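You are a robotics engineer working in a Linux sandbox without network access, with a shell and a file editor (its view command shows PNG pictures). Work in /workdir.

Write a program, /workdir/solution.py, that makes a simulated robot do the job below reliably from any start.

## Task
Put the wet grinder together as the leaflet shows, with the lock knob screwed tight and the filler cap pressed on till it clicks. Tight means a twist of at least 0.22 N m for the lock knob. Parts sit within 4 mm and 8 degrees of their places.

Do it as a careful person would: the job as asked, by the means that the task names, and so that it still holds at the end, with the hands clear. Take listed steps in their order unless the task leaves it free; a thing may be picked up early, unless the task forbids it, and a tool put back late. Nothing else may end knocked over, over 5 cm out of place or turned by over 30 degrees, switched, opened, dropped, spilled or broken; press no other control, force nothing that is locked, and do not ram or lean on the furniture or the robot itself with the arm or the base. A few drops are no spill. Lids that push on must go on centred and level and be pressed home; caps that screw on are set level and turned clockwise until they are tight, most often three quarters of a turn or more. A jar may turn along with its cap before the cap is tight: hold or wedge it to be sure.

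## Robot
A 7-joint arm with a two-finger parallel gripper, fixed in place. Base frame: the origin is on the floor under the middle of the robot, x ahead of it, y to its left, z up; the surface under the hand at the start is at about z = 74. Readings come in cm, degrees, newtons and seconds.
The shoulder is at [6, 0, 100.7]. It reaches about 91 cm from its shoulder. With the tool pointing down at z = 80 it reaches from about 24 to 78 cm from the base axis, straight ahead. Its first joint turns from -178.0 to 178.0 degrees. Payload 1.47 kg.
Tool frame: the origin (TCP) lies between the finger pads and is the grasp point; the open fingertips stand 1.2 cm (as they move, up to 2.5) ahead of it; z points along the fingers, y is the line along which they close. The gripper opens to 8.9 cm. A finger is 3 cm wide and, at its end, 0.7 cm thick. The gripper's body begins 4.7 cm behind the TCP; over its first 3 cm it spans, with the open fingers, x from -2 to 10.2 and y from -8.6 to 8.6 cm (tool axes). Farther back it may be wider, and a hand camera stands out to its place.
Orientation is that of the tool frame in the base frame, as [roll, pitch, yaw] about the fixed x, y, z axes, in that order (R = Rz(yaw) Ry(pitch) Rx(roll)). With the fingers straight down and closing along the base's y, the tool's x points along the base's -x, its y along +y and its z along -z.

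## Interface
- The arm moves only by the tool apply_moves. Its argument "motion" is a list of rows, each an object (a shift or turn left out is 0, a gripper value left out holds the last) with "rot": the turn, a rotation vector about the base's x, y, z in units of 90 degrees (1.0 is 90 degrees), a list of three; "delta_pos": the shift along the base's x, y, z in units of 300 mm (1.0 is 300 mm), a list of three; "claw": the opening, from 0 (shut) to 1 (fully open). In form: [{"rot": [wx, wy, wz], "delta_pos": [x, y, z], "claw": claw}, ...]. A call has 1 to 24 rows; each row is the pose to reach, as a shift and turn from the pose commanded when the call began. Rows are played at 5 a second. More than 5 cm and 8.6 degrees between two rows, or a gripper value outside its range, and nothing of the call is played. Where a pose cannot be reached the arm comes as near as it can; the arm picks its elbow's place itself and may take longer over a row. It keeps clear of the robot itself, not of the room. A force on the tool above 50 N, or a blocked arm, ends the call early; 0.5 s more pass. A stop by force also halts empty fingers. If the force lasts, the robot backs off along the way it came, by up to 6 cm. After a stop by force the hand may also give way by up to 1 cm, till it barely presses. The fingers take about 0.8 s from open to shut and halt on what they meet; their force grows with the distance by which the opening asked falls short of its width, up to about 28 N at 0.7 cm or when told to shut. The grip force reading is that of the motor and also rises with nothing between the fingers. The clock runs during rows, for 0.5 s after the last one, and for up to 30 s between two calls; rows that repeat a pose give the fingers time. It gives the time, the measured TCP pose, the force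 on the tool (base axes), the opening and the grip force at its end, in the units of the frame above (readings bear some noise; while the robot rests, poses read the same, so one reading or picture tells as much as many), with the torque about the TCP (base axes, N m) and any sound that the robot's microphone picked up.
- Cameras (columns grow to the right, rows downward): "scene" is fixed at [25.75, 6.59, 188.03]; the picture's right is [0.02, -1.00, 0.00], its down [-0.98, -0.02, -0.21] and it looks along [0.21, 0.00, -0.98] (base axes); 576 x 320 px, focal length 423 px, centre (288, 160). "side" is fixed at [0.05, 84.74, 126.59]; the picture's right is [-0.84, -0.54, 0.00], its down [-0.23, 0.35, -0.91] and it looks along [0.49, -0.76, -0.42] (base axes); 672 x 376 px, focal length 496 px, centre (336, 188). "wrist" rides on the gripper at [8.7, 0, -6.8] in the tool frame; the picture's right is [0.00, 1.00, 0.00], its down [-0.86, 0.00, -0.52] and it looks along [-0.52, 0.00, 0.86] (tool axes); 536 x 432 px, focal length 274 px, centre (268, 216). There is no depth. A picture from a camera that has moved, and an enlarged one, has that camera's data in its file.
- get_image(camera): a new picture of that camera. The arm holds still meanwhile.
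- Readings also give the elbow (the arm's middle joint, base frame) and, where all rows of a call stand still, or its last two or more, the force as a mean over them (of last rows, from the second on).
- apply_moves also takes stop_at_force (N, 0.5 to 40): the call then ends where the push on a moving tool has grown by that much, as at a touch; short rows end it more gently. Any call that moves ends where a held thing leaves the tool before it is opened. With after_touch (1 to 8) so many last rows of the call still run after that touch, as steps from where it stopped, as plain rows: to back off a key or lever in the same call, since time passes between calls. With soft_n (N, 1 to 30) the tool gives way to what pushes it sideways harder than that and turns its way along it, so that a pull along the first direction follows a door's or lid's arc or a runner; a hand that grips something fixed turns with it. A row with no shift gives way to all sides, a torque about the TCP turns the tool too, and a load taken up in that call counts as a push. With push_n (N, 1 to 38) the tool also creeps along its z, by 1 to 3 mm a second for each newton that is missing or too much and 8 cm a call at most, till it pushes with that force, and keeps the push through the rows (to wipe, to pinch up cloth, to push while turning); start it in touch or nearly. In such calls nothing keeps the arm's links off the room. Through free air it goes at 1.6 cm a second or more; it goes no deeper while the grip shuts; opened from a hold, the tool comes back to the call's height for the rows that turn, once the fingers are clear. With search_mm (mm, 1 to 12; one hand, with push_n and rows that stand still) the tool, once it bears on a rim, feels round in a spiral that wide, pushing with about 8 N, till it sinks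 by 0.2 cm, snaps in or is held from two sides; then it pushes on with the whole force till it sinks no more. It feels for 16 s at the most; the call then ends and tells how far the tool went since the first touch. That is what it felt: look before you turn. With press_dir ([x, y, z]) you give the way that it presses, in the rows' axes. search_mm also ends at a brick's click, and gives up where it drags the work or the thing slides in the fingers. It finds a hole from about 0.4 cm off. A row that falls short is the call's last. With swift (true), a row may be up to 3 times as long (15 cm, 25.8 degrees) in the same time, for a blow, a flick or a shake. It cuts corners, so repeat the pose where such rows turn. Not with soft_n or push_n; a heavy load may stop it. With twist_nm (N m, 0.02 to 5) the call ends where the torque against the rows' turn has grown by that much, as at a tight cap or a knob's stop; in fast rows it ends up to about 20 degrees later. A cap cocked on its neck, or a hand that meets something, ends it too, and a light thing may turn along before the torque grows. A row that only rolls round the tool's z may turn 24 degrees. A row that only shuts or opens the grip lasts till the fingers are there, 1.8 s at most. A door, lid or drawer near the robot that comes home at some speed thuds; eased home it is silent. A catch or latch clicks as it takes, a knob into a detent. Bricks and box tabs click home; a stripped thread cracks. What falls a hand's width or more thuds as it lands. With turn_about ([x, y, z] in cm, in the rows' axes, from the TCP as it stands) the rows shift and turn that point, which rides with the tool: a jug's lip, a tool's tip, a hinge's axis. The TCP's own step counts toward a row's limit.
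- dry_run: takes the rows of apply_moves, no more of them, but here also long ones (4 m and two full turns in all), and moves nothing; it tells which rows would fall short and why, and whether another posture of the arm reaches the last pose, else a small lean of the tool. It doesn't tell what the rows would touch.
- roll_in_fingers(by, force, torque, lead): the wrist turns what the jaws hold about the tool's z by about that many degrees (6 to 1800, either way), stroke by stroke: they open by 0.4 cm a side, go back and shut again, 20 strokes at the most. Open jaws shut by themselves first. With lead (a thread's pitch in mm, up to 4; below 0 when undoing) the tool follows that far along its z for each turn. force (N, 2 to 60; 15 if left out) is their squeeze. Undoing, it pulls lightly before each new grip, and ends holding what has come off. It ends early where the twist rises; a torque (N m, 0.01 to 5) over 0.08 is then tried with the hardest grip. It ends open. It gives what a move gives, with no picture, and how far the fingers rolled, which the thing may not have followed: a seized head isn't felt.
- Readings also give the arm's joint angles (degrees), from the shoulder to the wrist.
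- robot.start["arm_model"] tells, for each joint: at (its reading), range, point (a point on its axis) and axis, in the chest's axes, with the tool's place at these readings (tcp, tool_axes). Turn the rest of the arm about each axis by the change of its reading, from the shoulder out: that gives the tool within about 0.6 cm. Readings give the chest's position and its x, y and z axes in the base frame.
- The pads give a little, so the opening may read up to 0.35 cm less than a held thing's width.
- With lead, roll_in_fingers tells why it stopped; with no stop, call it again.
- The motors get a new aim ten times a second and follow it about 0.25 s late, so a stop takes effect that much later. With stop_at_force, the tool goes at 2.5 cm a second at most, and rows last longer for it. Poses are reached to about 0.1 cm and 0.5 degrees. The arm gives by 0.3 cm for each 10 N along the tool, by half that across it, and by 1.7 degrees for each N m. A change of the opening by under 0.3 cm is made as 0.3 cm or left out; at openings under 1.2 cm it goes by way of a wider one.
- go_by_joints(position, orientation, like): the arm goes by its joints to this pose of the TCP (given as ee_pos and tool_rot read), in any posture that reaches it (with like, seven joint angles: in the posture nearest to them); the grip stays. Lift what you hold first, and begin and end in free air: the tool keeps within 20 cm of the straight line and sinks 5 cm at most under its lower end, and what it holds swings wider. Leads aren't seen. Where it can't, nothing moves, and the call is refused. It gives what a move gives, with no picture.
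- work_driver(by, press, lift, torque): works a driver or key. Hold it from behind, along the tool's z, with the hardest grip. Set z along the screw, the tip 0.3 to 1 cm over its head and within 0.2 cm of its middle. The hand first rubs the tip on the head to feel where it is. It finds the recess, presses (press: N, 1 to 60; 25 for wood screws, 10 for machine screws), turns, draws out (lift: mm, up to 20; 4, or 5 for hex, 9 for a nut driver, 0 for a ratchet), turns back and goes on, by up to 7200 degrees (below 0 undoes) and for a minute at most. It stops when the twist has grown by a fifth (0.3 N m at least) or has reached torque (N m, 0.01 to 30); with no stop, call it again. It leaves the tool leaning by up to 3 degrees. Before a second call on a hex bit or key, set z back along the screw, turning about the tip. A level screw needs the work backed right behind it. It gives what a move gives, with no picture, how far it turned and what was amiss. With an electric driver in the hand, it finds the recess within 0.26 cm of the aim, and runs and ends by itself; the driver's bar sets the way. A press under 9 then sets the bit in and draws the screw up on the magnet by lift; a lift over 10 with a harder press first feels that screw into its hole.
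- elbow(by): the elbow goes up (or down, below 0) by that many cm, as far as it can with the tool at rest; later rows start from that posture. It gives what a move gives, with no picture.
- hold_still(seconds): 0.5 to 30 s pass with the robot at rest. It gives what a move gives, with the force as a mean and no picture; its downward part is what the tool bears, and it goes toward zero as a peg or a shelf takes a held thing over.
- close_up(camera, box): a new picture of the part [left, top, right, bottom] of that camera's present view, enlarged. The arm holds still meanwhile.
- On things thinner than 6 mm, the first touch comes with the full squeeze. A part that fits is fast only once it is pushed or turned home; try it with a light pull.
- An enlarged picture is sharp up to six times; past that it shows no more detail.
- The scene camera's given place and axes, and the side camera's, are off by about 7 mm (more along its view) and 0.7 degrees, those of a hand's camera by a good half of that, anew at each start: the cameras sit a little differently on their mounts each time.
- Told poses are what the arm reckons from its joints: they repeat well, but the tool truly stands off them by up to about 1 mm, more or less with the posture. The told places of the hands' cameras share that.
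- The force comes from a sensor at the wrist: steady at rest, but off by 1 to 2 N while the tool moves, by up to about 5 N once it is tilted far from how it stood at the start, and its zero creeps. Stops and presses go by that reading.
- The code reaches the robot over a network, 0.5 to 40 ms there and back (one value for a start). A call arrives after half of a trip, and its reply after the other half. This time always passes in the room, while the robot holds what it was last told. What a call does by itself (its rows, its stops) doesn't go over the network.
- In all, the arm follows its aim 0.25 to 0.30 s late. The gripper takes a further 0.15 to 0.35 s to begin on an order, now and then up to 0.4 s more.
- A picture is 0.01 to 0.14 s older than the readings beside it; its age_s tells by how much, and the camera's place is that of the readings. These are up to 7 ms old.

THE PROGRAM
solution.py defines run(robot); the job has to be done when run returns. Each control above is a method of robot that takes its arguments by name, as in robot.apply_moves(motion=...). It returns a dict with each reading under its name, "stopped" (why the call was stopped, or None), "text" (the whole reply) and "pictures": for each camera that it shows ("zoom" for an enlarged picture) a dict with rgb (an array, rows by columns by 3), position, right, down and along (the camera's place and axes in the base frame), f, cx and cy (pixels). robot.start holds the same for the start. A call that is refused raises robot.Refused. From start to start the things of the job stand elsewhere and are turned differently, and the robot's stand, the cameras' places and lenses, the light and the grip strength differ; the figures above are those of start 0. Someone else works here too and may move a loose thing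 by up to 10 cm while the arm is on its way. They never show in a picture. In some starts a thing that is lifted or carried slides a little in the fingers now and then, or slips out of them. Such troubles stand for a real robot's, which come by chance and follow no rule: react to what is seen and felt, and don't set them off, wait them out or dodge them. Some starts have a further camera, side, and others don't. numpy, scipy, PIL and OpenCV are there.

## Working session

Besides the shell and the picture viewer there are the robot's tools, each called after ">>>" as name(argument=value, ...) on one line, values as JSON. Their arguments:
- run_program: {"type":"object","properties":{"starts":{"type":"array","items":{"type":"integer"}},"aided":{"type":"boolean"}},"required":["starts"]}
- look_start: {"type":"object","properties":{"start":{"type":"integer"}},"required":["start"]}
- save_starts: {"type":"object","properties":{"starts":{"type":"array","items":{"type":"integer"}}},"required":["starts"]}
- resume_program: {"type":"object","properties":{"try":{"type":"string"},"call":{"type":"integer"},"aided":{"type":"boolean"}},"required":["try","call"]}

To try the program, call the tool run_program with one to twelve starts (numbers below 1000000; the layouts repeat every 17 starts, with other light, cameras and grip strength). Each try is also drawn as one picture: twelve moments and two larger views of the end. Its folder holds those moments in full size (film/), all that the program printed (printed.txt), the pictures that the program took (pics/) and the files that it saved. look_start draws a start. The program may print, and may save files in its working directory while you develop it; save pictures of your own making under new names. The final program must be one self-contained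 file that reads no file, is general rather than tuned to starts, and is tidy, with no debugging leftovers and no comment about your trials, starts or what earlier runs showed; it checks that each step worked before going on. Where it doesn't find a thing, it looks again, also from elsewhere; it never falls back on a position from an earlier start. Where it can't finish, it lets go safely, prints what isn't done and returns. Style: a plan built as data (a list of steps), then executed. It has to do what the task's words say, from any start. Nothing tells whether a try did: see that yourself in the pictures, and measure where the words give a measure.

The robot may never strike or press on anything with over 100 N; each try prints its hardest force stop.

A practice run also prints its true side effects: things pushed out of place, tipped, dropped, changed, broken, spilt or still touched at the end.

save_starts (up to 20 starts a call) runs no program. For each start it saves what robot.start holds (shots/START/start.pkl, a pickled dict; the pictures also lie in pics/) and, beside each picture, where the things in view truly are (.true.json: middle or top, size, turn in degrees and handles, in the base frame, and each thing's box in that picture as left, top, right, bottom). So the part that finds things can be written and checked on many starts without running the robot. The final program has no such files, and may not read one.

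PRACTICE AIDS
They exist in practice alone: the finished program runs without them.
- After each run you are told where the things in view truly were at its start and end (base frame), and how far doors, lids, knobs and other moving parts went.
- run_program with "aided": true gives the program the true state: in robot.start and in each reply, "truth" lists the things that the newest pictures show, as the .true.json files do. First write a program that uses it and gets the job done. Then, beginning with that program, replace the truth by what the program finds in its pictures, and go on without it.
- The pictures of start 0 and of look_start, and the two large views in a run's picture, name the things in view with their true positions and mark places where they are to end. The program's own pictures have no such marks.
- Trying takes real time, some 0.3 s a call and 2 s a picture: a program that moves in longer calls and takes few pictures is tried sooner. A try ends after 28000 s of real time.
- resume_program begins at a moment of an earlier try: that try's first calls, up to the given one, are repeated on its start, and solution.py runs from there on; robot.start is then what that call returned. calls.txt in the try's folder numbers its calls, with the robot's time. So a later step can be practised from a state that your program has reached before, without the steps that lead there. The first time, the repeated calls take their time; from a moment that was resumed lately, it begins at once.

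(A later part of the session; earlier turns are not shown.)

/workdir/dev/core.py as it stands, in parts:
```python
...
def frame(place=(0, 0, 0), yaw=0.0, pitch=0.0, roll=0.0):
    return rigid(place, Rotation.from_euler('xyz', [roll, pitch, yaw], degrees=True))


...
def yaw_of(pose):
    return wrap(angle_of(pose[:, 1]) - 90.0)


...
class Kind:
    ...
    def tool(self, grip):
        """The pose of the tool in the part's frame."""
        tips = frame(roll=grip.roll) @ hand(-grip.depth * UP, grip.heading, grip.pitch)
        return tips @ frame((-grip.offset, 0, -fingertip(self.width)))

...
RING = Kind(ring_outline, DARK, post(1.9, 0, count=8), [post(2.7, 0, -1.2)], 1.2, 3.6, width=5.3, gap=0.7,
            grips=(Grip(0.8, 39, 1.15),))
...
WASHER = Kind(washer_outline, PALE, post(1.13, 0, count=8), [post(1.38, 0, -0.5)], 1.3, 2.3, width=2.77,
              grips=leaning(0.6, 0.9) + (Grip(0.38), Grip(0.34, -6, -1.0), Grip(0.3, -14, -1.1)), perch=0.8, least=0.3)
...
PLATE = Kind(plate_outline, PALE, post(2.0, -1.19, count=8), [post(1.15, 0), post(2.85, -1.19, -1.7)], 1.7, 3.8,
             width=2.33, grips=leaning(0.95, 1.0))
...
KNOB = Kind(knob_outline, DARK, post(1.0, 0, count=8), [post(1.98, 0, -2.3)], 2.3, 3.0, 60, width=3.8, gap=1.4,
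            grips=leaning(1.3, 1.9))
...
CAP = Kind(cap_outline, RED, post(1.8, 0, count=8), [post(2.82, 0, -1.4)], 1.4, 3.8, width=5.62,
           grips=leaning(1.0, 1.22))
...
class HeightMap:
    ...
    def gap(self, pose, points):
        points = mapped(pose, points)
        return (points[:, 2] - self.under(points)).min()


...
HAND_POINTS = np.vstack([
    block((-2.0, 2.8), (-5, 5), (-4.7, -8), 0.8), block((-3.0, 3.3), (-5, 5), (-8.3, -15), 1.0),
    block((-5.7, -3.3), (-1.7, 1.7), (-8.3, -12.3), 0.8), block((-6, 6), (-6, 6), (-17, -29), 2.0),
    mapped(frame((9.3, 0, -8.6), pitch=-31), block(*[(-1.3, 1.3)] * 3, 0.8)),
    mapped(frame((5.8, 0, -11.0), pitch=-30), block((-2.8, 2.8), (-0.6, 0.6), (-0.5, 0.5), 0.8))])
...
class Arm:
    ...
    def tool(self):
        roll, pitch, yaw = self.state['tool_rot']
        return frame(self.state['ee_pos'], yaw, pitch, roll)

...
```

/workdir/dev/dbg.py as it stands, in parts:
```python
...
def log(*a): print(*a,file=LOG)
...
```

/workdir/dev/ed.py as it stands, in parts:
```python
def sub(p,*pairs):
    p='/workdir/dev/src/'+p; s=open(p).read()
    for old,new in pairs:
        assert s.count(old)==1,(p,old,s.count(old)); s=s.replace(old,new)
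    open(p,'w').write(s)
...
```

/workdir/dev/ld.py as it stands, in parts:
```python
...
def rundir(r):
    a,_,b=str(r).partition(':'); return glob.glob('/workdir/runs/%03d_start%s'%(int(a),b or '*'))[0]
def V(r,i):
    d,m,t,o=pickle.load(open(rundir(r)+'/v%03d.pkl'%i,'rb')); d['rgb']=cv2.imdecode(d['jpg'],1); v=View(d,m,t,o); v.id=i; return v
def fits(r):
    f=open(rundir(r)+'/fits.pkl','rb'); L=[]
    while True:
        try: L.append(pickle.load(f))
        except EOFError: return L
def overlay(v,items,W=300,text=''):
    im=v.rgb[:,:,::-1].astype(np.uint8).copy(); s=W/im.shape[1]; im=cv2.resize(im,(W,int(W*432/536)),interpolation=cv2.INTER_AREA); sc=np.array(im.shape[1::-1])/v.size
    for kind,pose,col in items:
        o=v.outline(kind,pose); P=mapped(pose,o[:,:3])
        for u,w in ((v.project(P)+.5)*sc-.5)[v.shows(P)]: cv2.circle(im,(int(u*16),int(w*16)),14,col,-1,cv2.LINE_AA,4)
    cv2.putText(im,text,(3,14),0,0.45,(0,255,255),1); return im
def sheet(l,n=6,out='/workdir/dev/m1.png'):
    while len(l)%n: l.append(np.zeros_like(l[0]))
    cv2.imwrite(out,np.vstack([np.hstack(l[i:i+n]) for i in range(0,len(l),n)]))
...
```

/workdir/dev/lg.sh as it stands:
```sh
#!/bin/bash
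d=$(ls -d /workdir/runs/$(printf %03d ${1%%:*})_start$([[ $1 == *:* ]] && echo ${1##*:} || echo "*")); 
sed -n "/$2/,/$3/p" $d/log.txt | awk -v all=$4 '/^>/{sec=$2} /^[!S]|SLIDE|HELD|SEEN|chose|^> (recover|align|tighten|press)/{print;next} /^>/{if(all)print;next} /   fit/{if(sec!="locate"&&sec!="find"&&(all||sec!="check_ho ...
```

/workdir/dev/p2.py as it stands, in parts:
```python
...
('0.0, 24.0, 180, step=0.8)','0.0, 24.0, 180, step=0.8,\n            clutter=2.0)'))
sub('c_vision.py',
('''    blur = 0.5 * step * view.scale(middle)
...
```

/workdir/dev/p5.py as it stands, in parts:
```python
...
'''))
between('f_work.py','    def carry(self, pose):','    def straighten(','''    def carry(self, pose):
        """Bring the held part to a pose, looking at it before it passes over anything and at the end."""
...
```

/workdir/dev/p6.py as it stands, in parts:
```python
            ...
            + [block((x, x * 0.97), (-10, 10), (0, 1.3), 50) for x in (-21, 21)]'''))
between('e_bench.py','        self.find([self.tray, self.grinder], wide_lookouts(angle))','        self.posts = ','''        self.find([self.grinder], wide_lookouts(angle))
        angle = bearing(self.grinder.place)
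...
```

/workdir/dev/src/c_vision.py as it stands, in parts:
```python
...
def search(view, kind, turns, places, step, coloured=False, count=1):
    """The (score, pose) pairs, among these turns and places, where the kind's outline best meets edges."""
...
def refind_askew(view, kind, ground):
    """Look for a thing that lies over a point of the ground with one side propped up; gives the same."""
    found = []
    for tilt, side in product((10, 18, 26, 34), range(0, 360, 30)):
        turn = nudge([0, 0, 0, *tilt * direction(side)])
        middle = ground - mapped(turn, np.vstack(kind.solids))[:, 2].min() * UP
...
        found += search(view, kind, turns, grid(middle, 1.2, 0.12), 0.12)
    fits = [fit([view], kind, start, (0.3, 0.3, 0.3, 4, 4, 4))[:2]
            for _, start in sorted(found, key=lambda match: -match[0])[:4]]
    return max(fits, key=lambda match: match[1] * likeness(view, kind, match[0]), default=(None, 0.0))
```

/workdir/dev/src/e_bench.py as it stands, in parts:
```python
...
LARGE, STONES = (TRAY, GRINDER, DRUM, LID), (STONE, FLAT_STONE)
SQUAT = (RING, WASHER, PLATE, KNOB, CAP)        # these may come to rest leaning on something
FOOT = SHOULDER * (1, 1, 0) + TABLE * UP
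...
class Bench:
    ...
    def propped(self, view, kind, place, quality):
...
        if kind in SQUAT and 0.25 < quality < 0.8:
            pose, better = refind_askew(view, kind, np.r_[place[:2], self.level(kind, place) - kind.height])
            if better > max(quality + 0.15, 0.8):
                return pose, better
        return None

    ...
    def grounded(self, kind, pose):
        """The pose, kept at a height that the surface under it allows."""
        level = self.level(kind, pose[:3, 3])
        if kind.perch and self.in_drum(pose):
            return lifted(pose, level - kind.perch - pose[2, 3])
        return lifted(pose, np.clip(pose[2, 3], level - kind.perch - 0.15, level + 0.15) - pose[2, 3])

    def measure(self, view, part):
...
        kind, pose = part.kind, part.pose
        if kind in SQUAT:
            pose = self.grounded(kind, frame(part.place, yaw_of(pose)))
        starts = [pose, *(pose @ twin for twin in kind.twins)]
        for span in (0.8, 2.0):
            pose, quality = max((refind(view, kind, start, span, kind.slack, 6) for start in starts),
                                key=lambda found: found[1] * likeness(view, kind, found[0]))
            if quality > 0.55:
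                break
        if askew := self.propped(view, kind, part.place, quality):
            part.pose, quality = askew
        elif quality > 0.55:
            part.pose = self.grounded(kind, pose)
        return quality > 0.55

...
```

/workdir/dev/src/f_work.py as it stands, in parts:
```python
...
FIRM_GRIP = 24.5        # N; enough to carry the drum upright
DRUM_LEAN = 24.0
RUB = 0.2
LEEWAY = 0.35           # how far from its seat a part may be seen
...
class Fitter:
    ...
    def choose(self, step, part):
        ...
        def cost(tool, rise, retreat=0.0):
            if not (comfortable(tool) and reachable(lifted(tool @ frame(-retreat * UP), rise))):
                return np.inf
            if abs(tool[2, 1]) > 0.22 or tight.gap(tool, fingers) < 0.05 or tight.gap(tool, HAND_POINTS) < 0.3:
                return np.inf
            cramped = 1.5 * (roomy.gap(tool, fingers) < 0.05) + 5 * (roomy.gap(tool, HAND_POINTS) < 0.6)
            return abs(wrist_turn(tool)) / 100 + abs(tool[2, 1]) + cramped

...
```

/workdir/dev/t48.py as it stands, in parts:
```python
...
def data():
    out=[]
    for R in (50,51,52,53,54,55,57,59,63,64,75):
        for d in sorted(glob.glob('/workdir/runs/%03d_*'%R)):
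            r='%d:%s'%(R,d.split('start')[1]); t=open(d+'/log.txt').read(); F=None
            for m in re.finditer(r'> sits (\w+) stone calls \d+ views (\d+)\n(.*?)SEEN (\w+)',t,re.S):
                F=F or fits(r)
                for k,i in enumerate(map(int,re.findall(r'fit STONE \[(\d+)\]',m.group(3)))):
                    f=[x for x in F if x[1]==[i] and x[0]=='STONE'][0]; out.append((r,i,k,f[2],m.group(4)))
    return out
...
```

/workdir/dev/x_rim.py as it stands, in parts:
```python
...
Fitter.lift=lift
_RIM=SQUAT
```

```bash
cd /workdir/dev; ./lg.sh 101:194 "STEP 2" "STEP 3" | cut -c1-190 | head -32; echo ======; grep -n "blocked" -B14 ../runs/101_start190/log.txt | cut -c1-210 | head -40; echo =====; ./lg.sh 101:188 "STEP 10" "STEP 11" | cut -c1-190 | head -16; python - <<'E'
from ld import *
import re
L=[]
for r,key,n in (('101:194','INJECT nylon',12),('101:190','INJECT nylon',6),('101:188','INJECT lock',3),('101:189','INJECT lock',3)):
    t=open(rundir(r)+'/log.txt').read(); t=t[t.index(key):]
    a=int(re.search(r'views (\d+)',t).group(1))
    for i in range(a+1,a+1+n): L.append(overlay(V(r,i),[],230,r+' '+str(i)))
sheet(L,6)
E
```

```text
STEP 2 place nylon washer robot
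 chose 0.39 168.0 Grip(depth=0.6,pitch=0.0,offset=0.0,heading=0.0,roll=0.0) 162.0
 fit WASHER [38] [ 63.84 -21.26 75.75] y168.0 t0.0 d [-0.01 -0.03 -0. ] q1.00
 fit WASHER [37,38] [ 63.79 -21.24 75.68] y168.0 t0.0 d [ 0. -0.01 -0.06] q1.00
 284.7 2 [63.81,-21.19,77.58] [179.8,-0.1,-12.1] F [-0.2,0.6,0.0] M [-0.08,-0.03,0.0] w 2.67 28.1
 fit WASHER [39] [ 63.79 -21.19 75.7 ] y167.9 t0.6 d [-0.02 0.01 0.02] q0.87
 HELD nylon washer pick [-0.01 0. 1.9 ] seen-held (([-0.02,-0.01,-0.02]),([ 0.79,-0.12, 0. ]))
! transfer injected slip lk 0.86
> recover
 chose 6.21 90.0 Grip(depth=0.38,pitch=0.0,offset=0.0,heading=0.0,roll=0.0) -168.0
 fit WASHER [45] [ 65.63 -24.06 75.51] y89.8 t25.4 d [ 0.01 0.02 -0. ] q1.00
 fit WASHER [44,45] [ 65.63 -24.08 75.55] y89.8 t25.4 d [0.01 0. 0.04] q1.00
 339.5 2 [65.63,-23.16,77.49] [179.9,-25.3,-90.1] F [0.1,0.6,-0.4] M [-0.12,0.03,-0.01] w 2.64 27.8
 fit WASHER [46] [ 65.64 -24.06 75.55] y89.9 t25.9 d [ 0.01 0.02 -0. ] q0.83
 HELD nylon washer pick [0. 0. 2.15] seen-held (([-0.02,-0.01,-0. ]),([0.1 ,0.46,0. ]))
 343.0 5 [65.67,-23.13,88.25] [179.9,-25.3,-90.1] F [0.2,0.8,-0.8] M [-0.17,0.04,-0.02] w 0.0 22.7 stopped in row 4: the held thing left the tool
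! sight it slipped out of the fingers lk 0.78
! transfer it slipped out of the fingers lk 0.78
> recover
 chose inf 0.0 Grip(depth=0.6,pitch=0.0,offset=0.0,heading=0.0,roll=0.0) 162.0
! transfer there is no room to grip it lk 0.81
> recover
 chose inf 0.0 Grip(depth=0.6,pitch=0.0,offset=0.0,heading=0.0,roll=0.0) 162.0
! transfer there is no room to grip it lk 0.82
> recover
 chose inf 0.0 Grip(depth=0.6,pitch=0.0,offset=0.0,heading=0.0,roll=0.0) 162.0
! transfer there is no room to grip it lk 0.83
> recover
 chose inf 0.0 Grip(depth=0.6,pitch=0.0,offset=0.0,heading=0.0,roll=0.0) 162.0
! transfer there is no room to grip it lk 0.79
> recover
 chose inf 0.0 Grip(depth=0.6,pitch=0.0,offset=0.0,heading=0.0,roll=0.0) 162.0
======
517-   385.6 apply 14 {'stop_at_force': 12} [62.13, 31.76, 81.8] [-179.2, -53.3, 126.6] F [-0.4, 0.0, 0.0] M [-0.06, 0.05, -0.06] w 4.0 0.0 J [  62  -10 -103] 
518-   387.0 apply 4 {'stop_at_force': 12} [62.08, 31.75, 80.33] [-179.2, -53.3, 126.5] F [0.1, 0.5, 0.1] M [-0.11, 0.07, 0.02] w 4.0 0.0 J [  61  -10 -104] 
519-   fit WASHER [58] [61.35 32.71 75.16] y-52.5 t33.4 d [-0.02 -0.01  0.  ] q0.97
520-   fit WASHER [57, 58] [61.35 32.72 75.22] y-52.5 t33.4 d [-0.01 -0.    0.05] q0.92
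521-   388.3 apply 3  [62.1, 31.73, 78.5] [-179.2, -53.3, 126.5] F [-0.1, 0.2, -0.2] M [-0.04, 0.09, -0.01] w 4.0 0.1 J [  60  -11 -105] 
522-   389.2 apply 2  [62.13, 31.73, 78.11] [-179.2, -53.2, 126.6] F [-0.3, 0.4, 0.0] M [-0.08, 0.07, -0.02] w 4.0 0.2 J [  60  -11 -105] 
523-   390.3 apply 2  [62.01, 31.77, 77.76] [-179.2, -53.3, 126.6] F [-0.3, 0.1, -0.1] M [-0.05, 0.07, -0.03] w 4.0 0.0 J [  60  -11 -106] 
524-   391.6 apply 4 {'stop_at_force': 5} [62.05, 31.79, 76.76] [-179.2, -53.3, 126.6] F [-0.2, 0.4, -0.1] M [-0.07, 0.06, -0.01] w 4.0 0.0 J [  60  -11 -106] 
525-   393.0 apply 2  [62.05, 31.79, 76.75] [-179.2, -53.3, 126.6] F [-0.1, 0.3, -0.2] M [-0.05, 0.08, -0.01] w 2.72 28.2 J [  60  -11 -106] mean force: [-0.15, 0.38, -0.16]
526-   fit WASHER [59] [61.36 32.71 75.21] y-52.6 t33.9 d [ 0.02  0.01 -0.01] q0.82
527-  HELD nylon washer pick [-0.54  0.    1.85] seen-held (array([-0.01,  0.02,  0.  ]), array([0.25, 0.48, 0.09]))
528-> lift nylon washer calls 152 views 59
529-   395.2 apply 8  [62.04, 31.81, 79.26] [-179.2, -53.3, 126.6] F [0.0, 0.0, -0.3] M [-0.01, 0.09, -0.02] w 2.72 27.8 J [  60  -10 -105] 
530-> sight spindle calls 153 views 59
531:   397.1 apply 7  [62.0, 31.77, 90.64] [-179.2, -53.3, 126.6] F [-0.4, 0.2, -0.3] M [-0.04, 0.07, -0.04] w 2.72 27.5 J [ 63  -6 -99] the forearm leant on something, up to 21 N stops so far: 1 stopped in row
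532:! sight the arm was stopped: stopped in row 6: the arm was blocked; the commanded pose is now the measured one lk 0.74
533:! transfer the arm was stopped: stopped in row 6: the arm was blocked; the commanded pose is now the measured one lk 0.74
--
538-   fit WASHER [60] [61.3  32.7  89.02] y-52.6 t33.9 d [-0.01  0.01 -0.02] q0.85
539-   fit WASHER [60] [61.29 32.7  88.99] y-52.6 t33.9 d [-0.01  0.01 -0.05] q0.82
540-   401.4 apply 6 {'stop_at_force': 12} [62.07, 31.82, 82.24] [-179.1, -53.3, 126.5] F [-0.3, 0.3, -0.2] M [-0.06, 0.08, -0.02] w 2.72 28.1 J [  60   -8 -104] stops so far: 1
541-> check_hold calls 155 views 60
542-   fit WASHER [61] [61.37 32.74 80.68] y-52.3 t34.4 d [-0.   -0.   -0.02] q0.87
543-   fit WASHER [61] [61.37 32.75 80.69] y-52.6 t33.9 d [-0.01  0.   -0.01] q0.87
544-   fit WASHER [61] [61.37 32.75 80.69] y-52.6 t33.9 d [-0.01  0.   -0.01] q0.87
545-   402.9 apply 4 {'stop_at_force': 12} [62.05, 31.8, 81.02] [-179.1, -53.3, 126.6] F [-0.2, 0.2, -0.1] M [-0.06, 0.07, -0.02] w 2.72 27.6 J [  60   -8 -104] stops so far: 1
546-   403.9 apply 2  [62.12, 31.83, 80.46] [-179.1, -53.3, 126.6] F [-0.4, 0.1, -0.3] M [-0.04, 0.07, -0.03] w 2.72 27.6 J [  59   -8 -105] stops so far: 1
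547-   404.8 apply 2  [62.12, 31.8, 80.12] [-179.2, -53.3, 126.6] F [-0.1, 0.3, -0.1] M [-0.08, 0.08, -0.01] w 2.72 28.0 J [  59   -8 -105] stops so far: 1
548-> lower nylon washer calls 158 views 61
549-   409.5 apply 20 {'stop_at_force': 4.0} [62.08, 31.8, 76.73] [-179.2, -53.3, 126.6] F [-0.3, 0.2, 0.8] M [-0.05, 0.08, -0.02] w 2.72 28.2 J [  58   -9 -107] stops so far: 1 stopped in row 20: the force on 
550-> release nylon washer calls 159 views 61
551-   410.9 apply 2  [62.08, 31.8, 76.73] [-179.2, -53.3, 126.6] F [-0.2, 0.4, -0.1] M [-0.08, 0.07, -0.01] w 4.0 0.1 J [  58   -9 -107] mean force: [-0.14, 0.31, 0.05] stops so far: 1
552:   412.7 apply 7 {'stop_at_force': 8} [62.3, 31.35, 77.54] [-178.5, -53.8, 126.9] F [-0.2, 0.4, 0.0] M [-0.08, 0.05, -0.02] w 4.0 0.0 J [  58   -8 -107] the forearm leant on something, up to 48 N hardest pr
=====
STEP 10 place spring robot
 chose 0.02 168.0 Grip(depth=1.3,pitch=0.0,offset=0.0,heading=0.0,roll=0.0) -156.0
 fit SPRING [101] [ 54.76 -10.69 76.07] y168.0 t0.0 d [ 0.01 -0.01 0. ] q0.81
 fit SPRING [100,101] [ 54.87 -10.72 76.19] y168.0 t0.0 d [-0. 0.02 0.12] q0.85
 706.0 2 [54.82,-10.69,77.42] [-179.9,-0.1,-11.8] F [-0.3,0.4,0.0] M [-0.01,-0.05,0.01] w 0.0 21.5
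! pick the fingers did not close on it lk 0.71
! transfer the fingers did not close on it lk 0.71
> recover
 chose 0.01 174.0 Grip(depth=1.3,pitch=0.0,offset=0.0,heading=0.0,roll=0.0) -156.0
 fit SPRING [105] [57.23 -5.53 76.08] y174.0 t0.0 d [-0.02 -0.03 -0. ] q0.94
 fit SPRING [104,105] [57.3 -5.51 76.18] y174.0 t0.0 d [-0.01 -0.01 0.1 ] q0.75
 730.1 2 [57.34,-5.46,77.37] [179.8,-0.1,-5.8] F [-0.4,0.8,-0.3] M [-0.07,-0.06,0.01] w 1.8 28.0
 fit SPRING [106] [57.33 -5.47 76.16] y174.2 t0.5 d [ 0.03 -0.01 -0.02] q0.94
 HELD spring pick [-0.04 0. 1.19] seen-held (([0.03,0.01,0.02]),([-0.13, 0.31,-0. ]))
 fit STUD [107] [40.1 17.54 97.29] y4.5 t0.0 d [-0.01 0. 0. ] q1.00
 747.7 21 {sf: 4.0} [40.13,17.55,97.05] [179.7,-0.2,28.4] F [-0.5,0.3,0.4] M [-0.02,-0.05,0.01] w 1.8 28.1 stopped in row 21: FORCE
```

View /workdir/dev/m1.png

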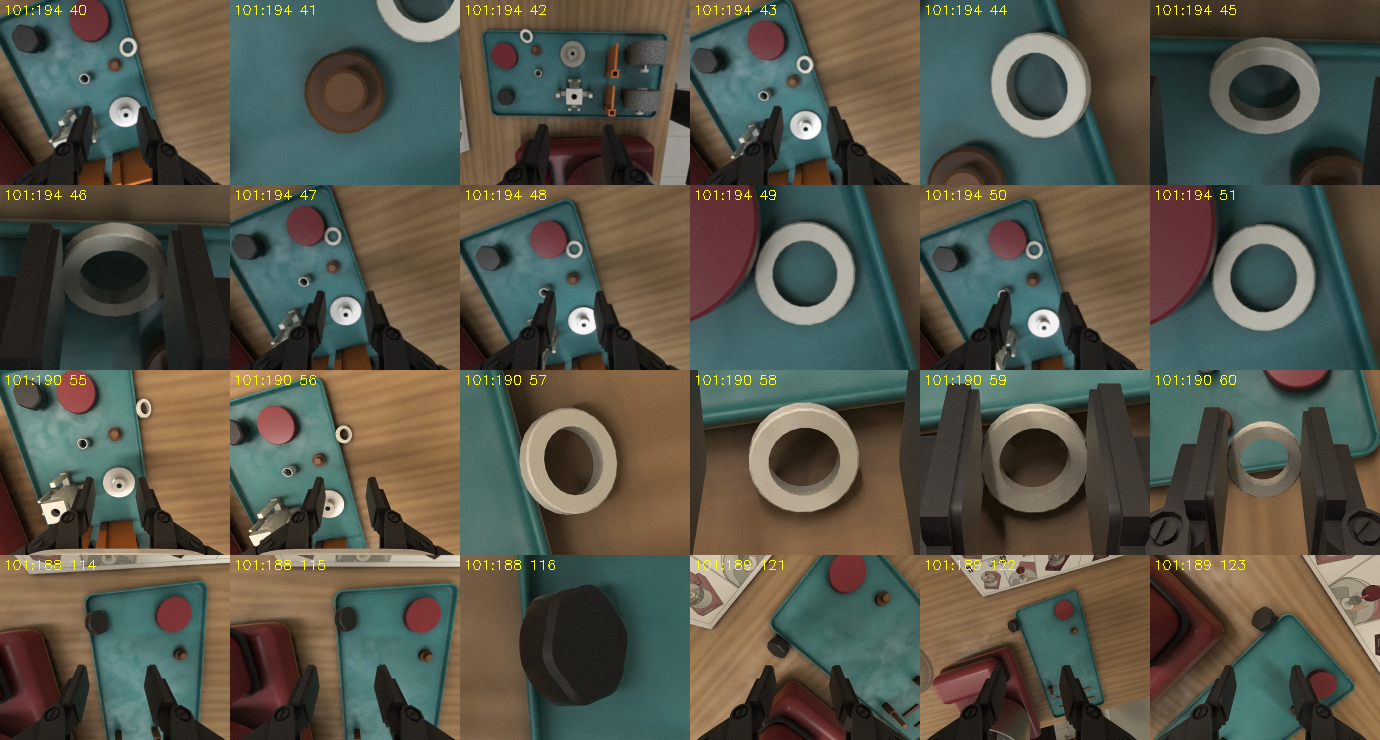

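```bash
cd /workdir/dev; python - <<'E'
from ed import *
sub('e_bench.py',("SQUAT = (RING, WASHER, PLATE, KNOB, CAP)        # these may come to rest leaning on something","DISCS = (RING, WASHER, PLATE, CAP)      # these may come to rest leaning on something"),
("if kind in SQUAT and 0.25","if kind in DISCS and 0.25"),("        if kind in SQUAT:\n","        if kind in DISCS:\n"),
("pose = self.grounded(kind, frame(part.place, yaw_of(pose)))","pose = self.grounded(kind, frame(part.place))"))
sub('c_vision.py',
("""        turns = [turn @ frame(yaw=a) for a in np.arange(0, kind.period or 1, 15)]
        found += search(view, kind, turns, grid""","""        found += search(view, kind, [turn], grid"""),
("(0.3, 0.3, 0.3, 4, 4, 4))[:2]","(0.3, 0.3, 0.3, 4, 4, 0))[:2]"),
("Look for a thing that lies over a point of the ground with one side propped up; gives the same.","Look for a disc with one side propped up, over a point of the ground; gives its pose and the quality."))
sub('f_work.py',
("""            if abs(tool[2, 1]) > 0.22 or tight.gap(tool, fingers) < 0.05 or tight.gap(tool, HAND_POINTS) < 0.3:
                return np.inf
""","""            if abs(tool[2, 1]) > MOST_ROLL or kind in DISCS and hypot(*tool[:2, 2]) > MOST_LEAN:
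                return np.inf
            if tight.gap(tool, fingers) < 0.05 or tight.gap(tool, HAND_POINTS) < 0.3:
                return np.inf
""".replace("hypot(*tool[:2, 2])","norm(tool[:2, 2])")),
("DRUM_LEAN = 24.0\n","MOST_ROLL, MOST_LEAN = 0.22, 0.65       # of the hand as it takes a part that lies askew, as sines\nDRUM_LEAN = 24.0\n"))
E
sed -i 's/_RIM=SQUAT/_RIM=DISCS/' x_rim.py; python build.py dbg.py x_rim.py; awk 'length>120' src/*.py; grep -n SQUAT src/*
```

```text
(no output)
```

>>> run_program(starts=[190,194,197,199])

```text
start 190: the program ran to its end; ended at 1117 s after 645 calls; force stops 0; side effects: none; picture: runs/102_start190/film.png
truly, at the start (base frame, cm): wet grinder middle [25.7, 48.7, 85.6], turned -46.0 degrees; drive ring middle [47.4, 42.4, 75.0], turned -45.0 degrees; grinder drum middle [2.5, 61.4, 79.4], turned -41.0 degrees; nylon washer middle [55.5, 34.3, 75.4], turned -45.0 degrees; roller holder middle [42.1, 35.0, 77.3], turned -45.0 degrees; roller stone middle [30.7, 25.2, 78.2], turned -45.0 degrees; batter wiper middle [35.9, 29.9, 77.7], turned -135.0 degrees; roller stone middle [37.2, 18.6, 78.2], turned -45.0 degrees; batter wiper middle [41.5, 24.2, 77.7], turned -135.0 degrees; pressure plate middle [48.9, 28.8, 75.2], turned -45.0 degrees; steel spring middle [51.5, 37.6, 75.3], turned -45.0 degrees; drum lid middle [18.7, 80.3, 77.9], turned -42.0 degrees; lock knob middle [53.0, 47.4, 75.5], turned -45.0 degrees; filler cap middle [59.5, 40.4, 75.1], turned -45.0 degrees; teal tray middle [44.9, 32.2, 76.7], turned -45.0 degrees
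truly, at the end (base frame, cm): wet grinder middle [25.7, 48.7, 85.6], turned -46.0 degrees; drive ring middle [22.2, 45.4, 82.1], turned 111.0 degrees; grinder drum middle [22.2, 45.4, 88.1], turned -72.0 degrees; roller holder middle [22.1, 45.3, 89.4], turned -48.0 degrees; roller stone middle [25.7, 41.7, 88.3], turned -44.0 degrees; batter wiper middle [26.5, 49.4, 88.1], turned -48.0 degrees; roller stone middle [18.6, 48.9, 88.3], turned 135.0 degrees; batter wiper middle [17.7, 41.3, 88.1], turned 132.0 degrees; pressure plate middle [22.1, 45.3, 93.2], turned 28.0 degrees; steel spring middle [22.2, 45.3, 94.9], turned -19.0 degrees; drum lid middle [22.1, 45.5, 96.6], turned -53.0 degrees; lock knob middle [22.1, 45.3, 97.0], turned -175.0 degrees; filler cap middle [22.1, 45.5, 100.1], turned 29.0 degrees
place drive ring: injected slip
place nylon washer: injected slip
place pressure plate: injected slip
place filler cap: injected slip
place filler cap: it is not where it was
place filler cap: it is not where it was

start 194: the program ran to its end; ended at 1303 s after 666 calls; force stops 0; side effects: none; picture: runs/102_start194/film.png
truly, at the start (base frame, cm): wet grinder middle [52.1, 11.5, 85.6], turned -87.0 degrees; drive ring middle [64.0, -9.8, 75.0], turned -91.0 degrees; grinder drum middle [45.3, 40.8, 79.4], turned -89.0 degrees; nylon washer middle [63.8, -21.3, 75.4], turned -91.0 degrees; roller holder middle [54.9, -11.1, 77.3], turned -91.0 degrees; roller stone middle [40.0, -9.7, 78.2], turned -91.0 degrees; batter wiper middle [47.0, -10.2, 77.7], turned 179.0 degrees; roller stone middle [39.8, -19.0, 78.2], turned -91.0 degrees; batter wiper middle [46.8, -18.2, 77.7], turned 179.0 degrees; pressure plate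 middle [55.3, -20.3, 75.2], turned -91.0 degrees; steel spring middle [63.4, -16.1, 75.3], turned -91.0 degrees; drum lid middle [70.3, 41.2, 77.9], turned -76.0 degrees; lock knob middle [71.5, -10.4, 75.5], turned -91.0 degrees; filler cap middle [71.0, -19.9, 75.1], turned -91.0 degrees
truly, at the end (base frame, cm): wet grinder middle [52.1, 11.5, 85.6], turned -87.0 degrees; drive ring middle [47.1, 11.2, 82.1], turned -91.0 degrees; grinder drum middle [47.1, 11.2, 88.1], turned -131.0 degrees; roller holder middle [47.1, 11.2, 89.4], turned -88.0 degrees; roller stone middle [47.4, 6.1, 88.3], turned -87.0 degrees; batter wiper middle [53.1, 11.4, 88.1], turned -88.0 degrees; roller stone middle [46.8, 16.3, 88.3], turned 93.0 degrees; batter wiper middle [41.1, 10.9, 88.1], turned 92.0 degrees; pressure plate middle [47.1, 11.2, 93.2], turned -56.0 degrees; steel spring middle [47.1, 11.2, 94.9], turned -56.0 degrees; drum lid middle [47.2, 11.3, 96.6], turned -92.0 degrees; lock knob middle [47.1, 11.2, 97.0], turned -159.0 degrees; filler cap middle [71.7, -24.2, 75.8], turned -91.0 degrees
place nylon washer: injected slip
place nylon washer: it slipped out of the fingers
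place pressure plate: injected slip
place filler cap: injected slip
place filler cap: it is not where it was
place filler cap: it is not where it was
place filler cap: it is not where it was
place filler cap: it is not where it was
place filler cap: it is not where it was
place filler cap: it is not where it was
place filler cap: it is not where it was
Giving up: could not place the filler cap.  Not done: place filler cap, press filler cap

start 197: the program ran to its end; ended at 1223 s after 675 calls; force stops 0; side effects: none; picture: runs/102_start197/film.png
truly, at the start (base frame, cm): wet grinder middle [39.2, -29.9, 85.6], turned -135.0 degrees; drive ring middle [31.8, -50.9, 75.0], turned -135.0 degrees; grinder drum middle [51.5, -5.4, 79.4], turned -132.0 degrees; nylon washer middle [23.7, -59.0, 75.4], turned -135.0 degrees; roller holder middle [24.4, -45.6, 77.3], turned -135.0 degrees; roller stone middle [14.6, -34.2, 78.2], turned -135.0 degrees; batter wiper middle [19.3, -39.4, 77.7], turned 135.0 degrees; roller stone middle [8.0, -40.8, 78.2], turned -135.0 degrees; batter wiper middle [13.6, -45.1, 77.7], turned 135.0 degrees; pressure plate middle [18.2, -52.5, 75.2], turned -135.0 degrees; steel spring middle [27.0, -55.0, 75.3], turned -135.0 degrees; drum lid middle [70.4, -22.4, 77.9], turned -144.0 degrees; lock knob middle [36.8, -56.6, 75.5], turned -135.0 degrees; filler cap middle [29.8, -63.1, 75.1], turned -135.0 degrees
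truly, at the end (base frame, cm): wet grinder middle [39.2, -29.9, 85.6], turned -135.0 degrees; grinder drum middle [35.7, -26.4, 88.1], turned 176.0 degrees; roller holder middle [35.7, -26.4, 89.4], turned -136.0 degrees; roller stone middle [32.2, -30.0, 88.3], turned -133.0 degrees; batter wiper middle [39.9, -30.8, 88.1], turned -136.0 degrees; roller stone middle [39.3, -22.8, 88.3], turned 47.0 degrees; batter wiper middle [31.6, -22.1, 88.1], turned 44.0 degrees; pressure plate middle [35.8, -26.4, 93.2], turned -80.0 degrees; steel spring middle [35.7, -26.3, 94.9], turned -112.0 degrees; drum lid middle [35.8, -26.4, 96.6], turned -165.0 degrees; lock knob middle [35.7, -26.4, 97.0], turned -178.0 degrees; filler cap middle [27.4, -66.3, 75.7], turned -134.0 degrees
place drive ring: injected slip
place nylon washer: injected slip
place pressure plate: injected slip
place filler cap: injected slip
place filler cap: it is not where it was
place filler cap: it is not where it was
place filler cap: it is not where it was
place filler cap: it is not where it was
place filler cap: it is not where it was
place filler cap: it is not where it was
place filler cap: it is not where it was
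Giving up: could not place the filler cap.  Not done: place filler cap, press filler cap

start 199: the program ran to its end; ended at 1077 s after 628 calls; force stops 0; side effects: none; picture: runs/102_start199/film.png
truly, at the start (base frame, cm): wet grinder middle [51.3, 10.8, 85.6], turned -86.0 degrees; drive ring middle [59.9, -9.1, 75.0], turned -88.0 degrees; grinder drum middle [40.2, 39.6, 79.4], turned -87.0 degrees; nylon washer middle [60.2, -20.6, 75.4], turned -88.0 degrees; roller holder middle [50.9, -10.9, 77.3], turned -88.0 degrees; roller stone middle [35.9, -10.2, 78.2], turned -88.0 degrees; batter wiper middle [42.9, -10.3, 77.7], turned -178.0 degrees; roller stone middle [36.1, -19.5, 78.2], turned -88.0 degrees; batter wiper middle [43.1, -18.3, 77.7], turned -178.0 degrees; pressure plate middle [51.7, -20.1, 75.2], turned -88.0 degrees; steel spring middle [59.5, -15.5, 75.3], turned -88.0 degrees; drum lid middle [64.4, 40.3, 77.9], turned -87.0 degrees; lock knob middle [67.4, -9.4, 75.5], turned -88.0 degrees; filler cap middle [67.3, -19.0, 75.1], turned -88.0 degrees; teal tray middle [51.0, -14.9, 76.7], turned -88.0 degrees
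truly, at the end (base frame, cm): wet grinder middle [51.3, 10.8, 85.6], turned -86.0 degrees; grinder drum middle [46.3, 10.4, 88.1], turned -130.0 degrees; roller holder middle [46.3, 10.4, 89.4], turned -90.0 degrees; roller stone middle [46.6, 5.3, 88.3], turned -84.0 degrees; batter wiper middle [52.3, 10.4, 88.1], turned -90.0 degrees; roller stone middle [46.1, 15.6, 88.3], turned 95.0 degrees; batter wiper middle [40.3, 10.4, 88.1], turned 90.0 degrees; pressure plate middle [46.3, 10.5, 93.2], turned -32.0 degrees; steel spring middle [46.4, 10.5, 94.9], turned -57.0 degrees; drum lid middle [46.3, 10.4, 96.6], turned -107.0 degrees; lock knob middle [46.3, 10.5, 97.0], turned -155.0 degrees; filler cap middle [65.1, -23.0, 75.7], turned -88.0 degrees
place nylon washer: injected slip
place pressure plate: injected slip
place lid: it slipped out of the fingers
place filler cap: injected slip
place filler cap: it is not where it was
place filler cap: it is not where it was
place filler cap: it is not where it was
place filler cap: it is not where it was
place filler cap: it is not where it was
place filler cap: it is not where it was
place filler cap: it is not where it was
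Giving up: could not place the filler cap.  Not done: place filler cap, press filler cap
```

```bash
cd /workdir/dev; for s in 194 197; do awk '/INJECT filler/{p=1} p' ../runs/102_start$s/log.txt | grep -E "fit CAP|^!|chose" | head -14 | cut -c1-150; echo; done; python - <<'E'
from ld import *
import re
L=[]
for r in ('102:194','102:197','102:199'):
    t=open(rundir(r)+'/log.txt').read(); t=t[t.index('INJECT filler'):]
    m=re.search(r'fit CAP \[(\d+), (\d+)\]',t); F=[f for f in fits(r) if f[0]=='CAP']
    for i in map(int,m.groups()):
        p=[f for f in F if f[1]==[i]][-1][3][0]; L.append(overlay(V(r,i),[(CAP,p,(0,255,0))],400,r+' '+str(i)))
sheet(L[::2]+L[1::2],3)
E
```

```text
! transfer injected slip lk 0.65
   fit CAP [139] [ 71.5  -19.48  75.88] y30.0 t0.0 d [0.07 0.01 0.07] q0.23
   fit CAP [139] [ 71.75 -24.07  76.19] y-0.0 t0.0 d [-0.06  0.06  0.37] q1.00
   fit CAP [139] [ 72.01 -25.52  75.42] y0.0 t0.0 d [-0.    0.02  0.01] q0.20
   fit CAP [140] [ 71.76 -24.03  75.77] y-0.0 t0.0 d [ 0.01 -0.02 -0.05] q0.79
   fit CAP [141] [ 71.75 -24.01  75.75] y0.0 t0.0 d [ 0.   -0.   -0.06] q0.83
  chose 1.37 24.0 Grip(depth=1.0, pitch=0.0, offset=0.0, heading=0.0, roll=0.0) 0.0
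   fit CAP [142] [ 72.26 -24.04  75.76] y24.0 t0.0 d [ 0.02 -0.03  0.  ] q0.23
   fit CAP [141, 142] [ 71.75 -24.06  75.9 ] y24.1 t0.0 d [-0.   -0.05  0.15] q0.23
! pick it is not where it was lk 0.60
! transfer it is not where it was lk 0.60
   fit CAP [143] [ 71.73 -24.03  75.76] y24.0 t0.0 d [ 0.04 -0.03  0.01] q0.79
   fit CAP [144] [ 71.72 -24.    75.75] y0.0 t0.0 d [-0.04  0.01 -0.01] q0.88
  chose 1.37 24.0 Grip(depth=1.0, pitch=0.0, offset=0.0, heading=0.0, roll=0.0) 0.0

! transfer injected slip lk 0.68
   fit CAP [139] [ 27.45 -66.41  76.15] y-0.0 t0.0 d [0.02 0.02 0.33] q1.00
   fit CAP [140] [ 27.49 -66.33  75.61] y0.0 t0.0 d [-0.02 -0.04 -0.21] q0.81
   fit CAP [141] [ 27.49 -66.31  75.71] y0.0 t0.0 d [-0.02 -0.03 -0.11] q0.83
  chose 1.34 -24.0 Grip(depth=1.0, pitch=0.0, offset=0.0, heading=0.0, roll=0.0) 0.0
   fit CAP [142] [ 27.82 -66.8   75.71] y-24.0 t0.0 d [-0.03 -0.01 -0.  ] q0.30
   fit CAP [141, 142] [ 27.42 -66.35  75.9 ] y-24.0 t0.0 d [-0.07 -0.04  0.19] q0.26
! pick it is not where it was lk 0.55
! transfer it is not where it was lk 0.55
   fit CAP [143] [ 27.53 -66.36  75.56] y-24.0 t0.0 d [ 0.04 -0.05 -0.15] q0.79
   fit CAP [144] [ 27.53 -66.33  75.68] y0.0 t0.0 d [-0.02 -0.02 -0.03] q0.88
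  chose 1.34 -24.0 Grip(depth=1.0, pitch=0.0, offset=0.0, heading=0.0, roll=0.0) 0.0
   fit CAP [145] [ 27.9  -66.87  75.68] y-24.0 t0.0 d [ 0.01 -0.06 -0.  ] q0.29
   fit CAP [144, 145] [ 27.48 -66.35  75.89] y-24.0 t0.0 d [-0.06 -0.03  0.21] q0.24
```

View /workdir/dev/m1.png

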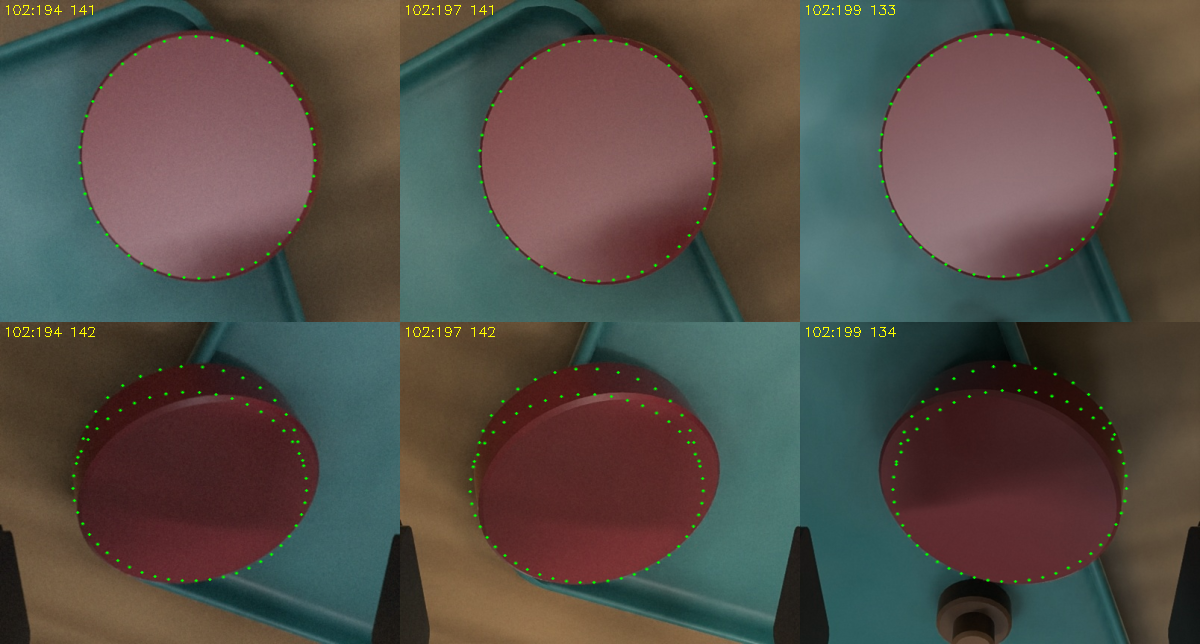

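```bash
cd /workdir/dev; python - <<'E'
from ed import *
sub('e_bench.py',("DISCS = (RING, WASHER, PLATE, CAP)      # these may come to rest leaning on something","DISCS = (RING, WASHER, PLATE)       # these are also sought leaning on something"))
E
python build.py; awk 'length>120' ../solution.py; wc -l ../solution.py; md5sum ../solution.py; diff clean_095.py ../solution.py; cp ../solution.py clean_103.py; rm -rf src_103; cp -r src src_103
```

```text
1591 ../solution.py
7a19cf290b94abd895a738dfc1781d47  ../solution.py
324c324
<     for pitch in (-10, -20, -30, 15):
---
>     for pitch in (-10, -20, -30, 15, 30):
574a575,586
> def refind_askew(view, kind, ground):
>     """Look for a disc with one side propped up, over a point of the ground; gives its pose and the quality."""
>     found = []
>     for tilt, side in product((10, 18, 26, 34), range(0, 360, 30)):
>         turn = nudge([0, 0, 0, *tilt * direction(side)])
>         middle = ground - mapped(turn, np.vstack(kind.solids))[:, 2].min() * UP
>         found += search(view, kind, [turn], grid(middle, 1.2, 0.12), 0.12)
>     fits = [fit([view], kind, start, (0.3, 0.3, 0.3, 4, 4, 0))[:2]
>             for _, start in sorted(found, key=lambda match: -match[0])[:4]]
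>     return max(fits, key=lambda match: match[1] * likeness(view, kind, match[0]), default=(None, 0.0))
> 
> 
785a798
> DISCS = (RING, WASHER, PLATE)       # these are also sought leaning on something
892c905,913
<     def candidates(self, view, kind, around, span, known=()):
---
>     def propped(self, view, kind, place, quality):
>         """The pose and quality of a thing that leans at a place, if that fits clearly better than a level one."""
>         if kind in DISCS and 0.25 < quality < 0.8:
>             pose, better = refind_askew(view, kind, np.r_[place[:2], self.level(kind, place) - kind.height])
>             if better > max(quality + 0.15, 0.8):
>                 return pose, better
>         return None
> 
>     def candidates(self, view, kind, around, span, known=(), astray=False):
906a928,929
>                     if astray:
>                         fitted, merit = self.propped(view, kind, fitted[:3, 3], merit) or (fitted, merit)
919a943,944
>         if kind is not WIPER and any(apart(pose, post) < 1.5 for post in self.posts):
>             return False
926a952
>         astray = all(thing.pose is not None for thing in things)
928c954
<                   for merit, pose in self.candidates(view, kind, around, span, self.known(*things))
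---
>                   for merit, pose in self.candidates(view, kind, around, span, self.known(*things), astray)
1030a1057,1073
>     def measure(self, view, part):
>         """Take a loose part's pose from a close picture; tells whether that shows it."""
>         kind, pose = part.kind, part.pose
>         if kind in DISCS:
>             pose = self.grounded(kind, frame(part.place))
>         starts = [pose, *(pose @ twin for twin in kind.twins)]
>         for span in (0.8, 2.0):
>             pose, quality = max((refind(view, kind, start, span, kind.slack, 6) for start in starts),
>                                 key=lambda found: found[1] * likeness(view, kind, found[0]))
>             if quality > 0.55:
>                 break
>         if askew := self.propped(view, kind, part.place, quality):
>             part.pose, quality = askew
>         elif quality > 0.55:
>             part.pose = self.grounded(kind, pose)
>         return quality > 0.55
> 
1043,1051c1086,1089
<             view, kind = self.arm.look(part.place, part.kind.size), part.kind
<             starts = [part.pose, *(part.pose @ twin for twin in kind.twins)]
<             for span in (0.8, 2.0):
<                 pose, quality = max((refind(view, kind, start, span, kind.slack, 6) for start in starts),
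<                                     key=lambda found: found[1] * likeness(view, kind, found[0]))
<                 if quality > 0.55:
<                     part.pose = self.grounded(kind, pose)
<                     return view
<             self.mistaken.append((kind, part.pose))
---
>             view = self.arm.look(part.place, part.kind.size)
>             if self.measure(view, part):
>                 return view
>             self.mistaken.append((part.kind, part.pose))
1129a1168
> MOST_ROLL, MOST_LEAN = 0.22, 0.65       # of the hand as it takes a part that lies askew, as sines
1166a1206,1207
>                 return np.inf
>             if abs(tool[2, 1]) > MOST_ROLL or kind in DISCS and norm(tool[:2, 2]) > MOST_LEAN:
```

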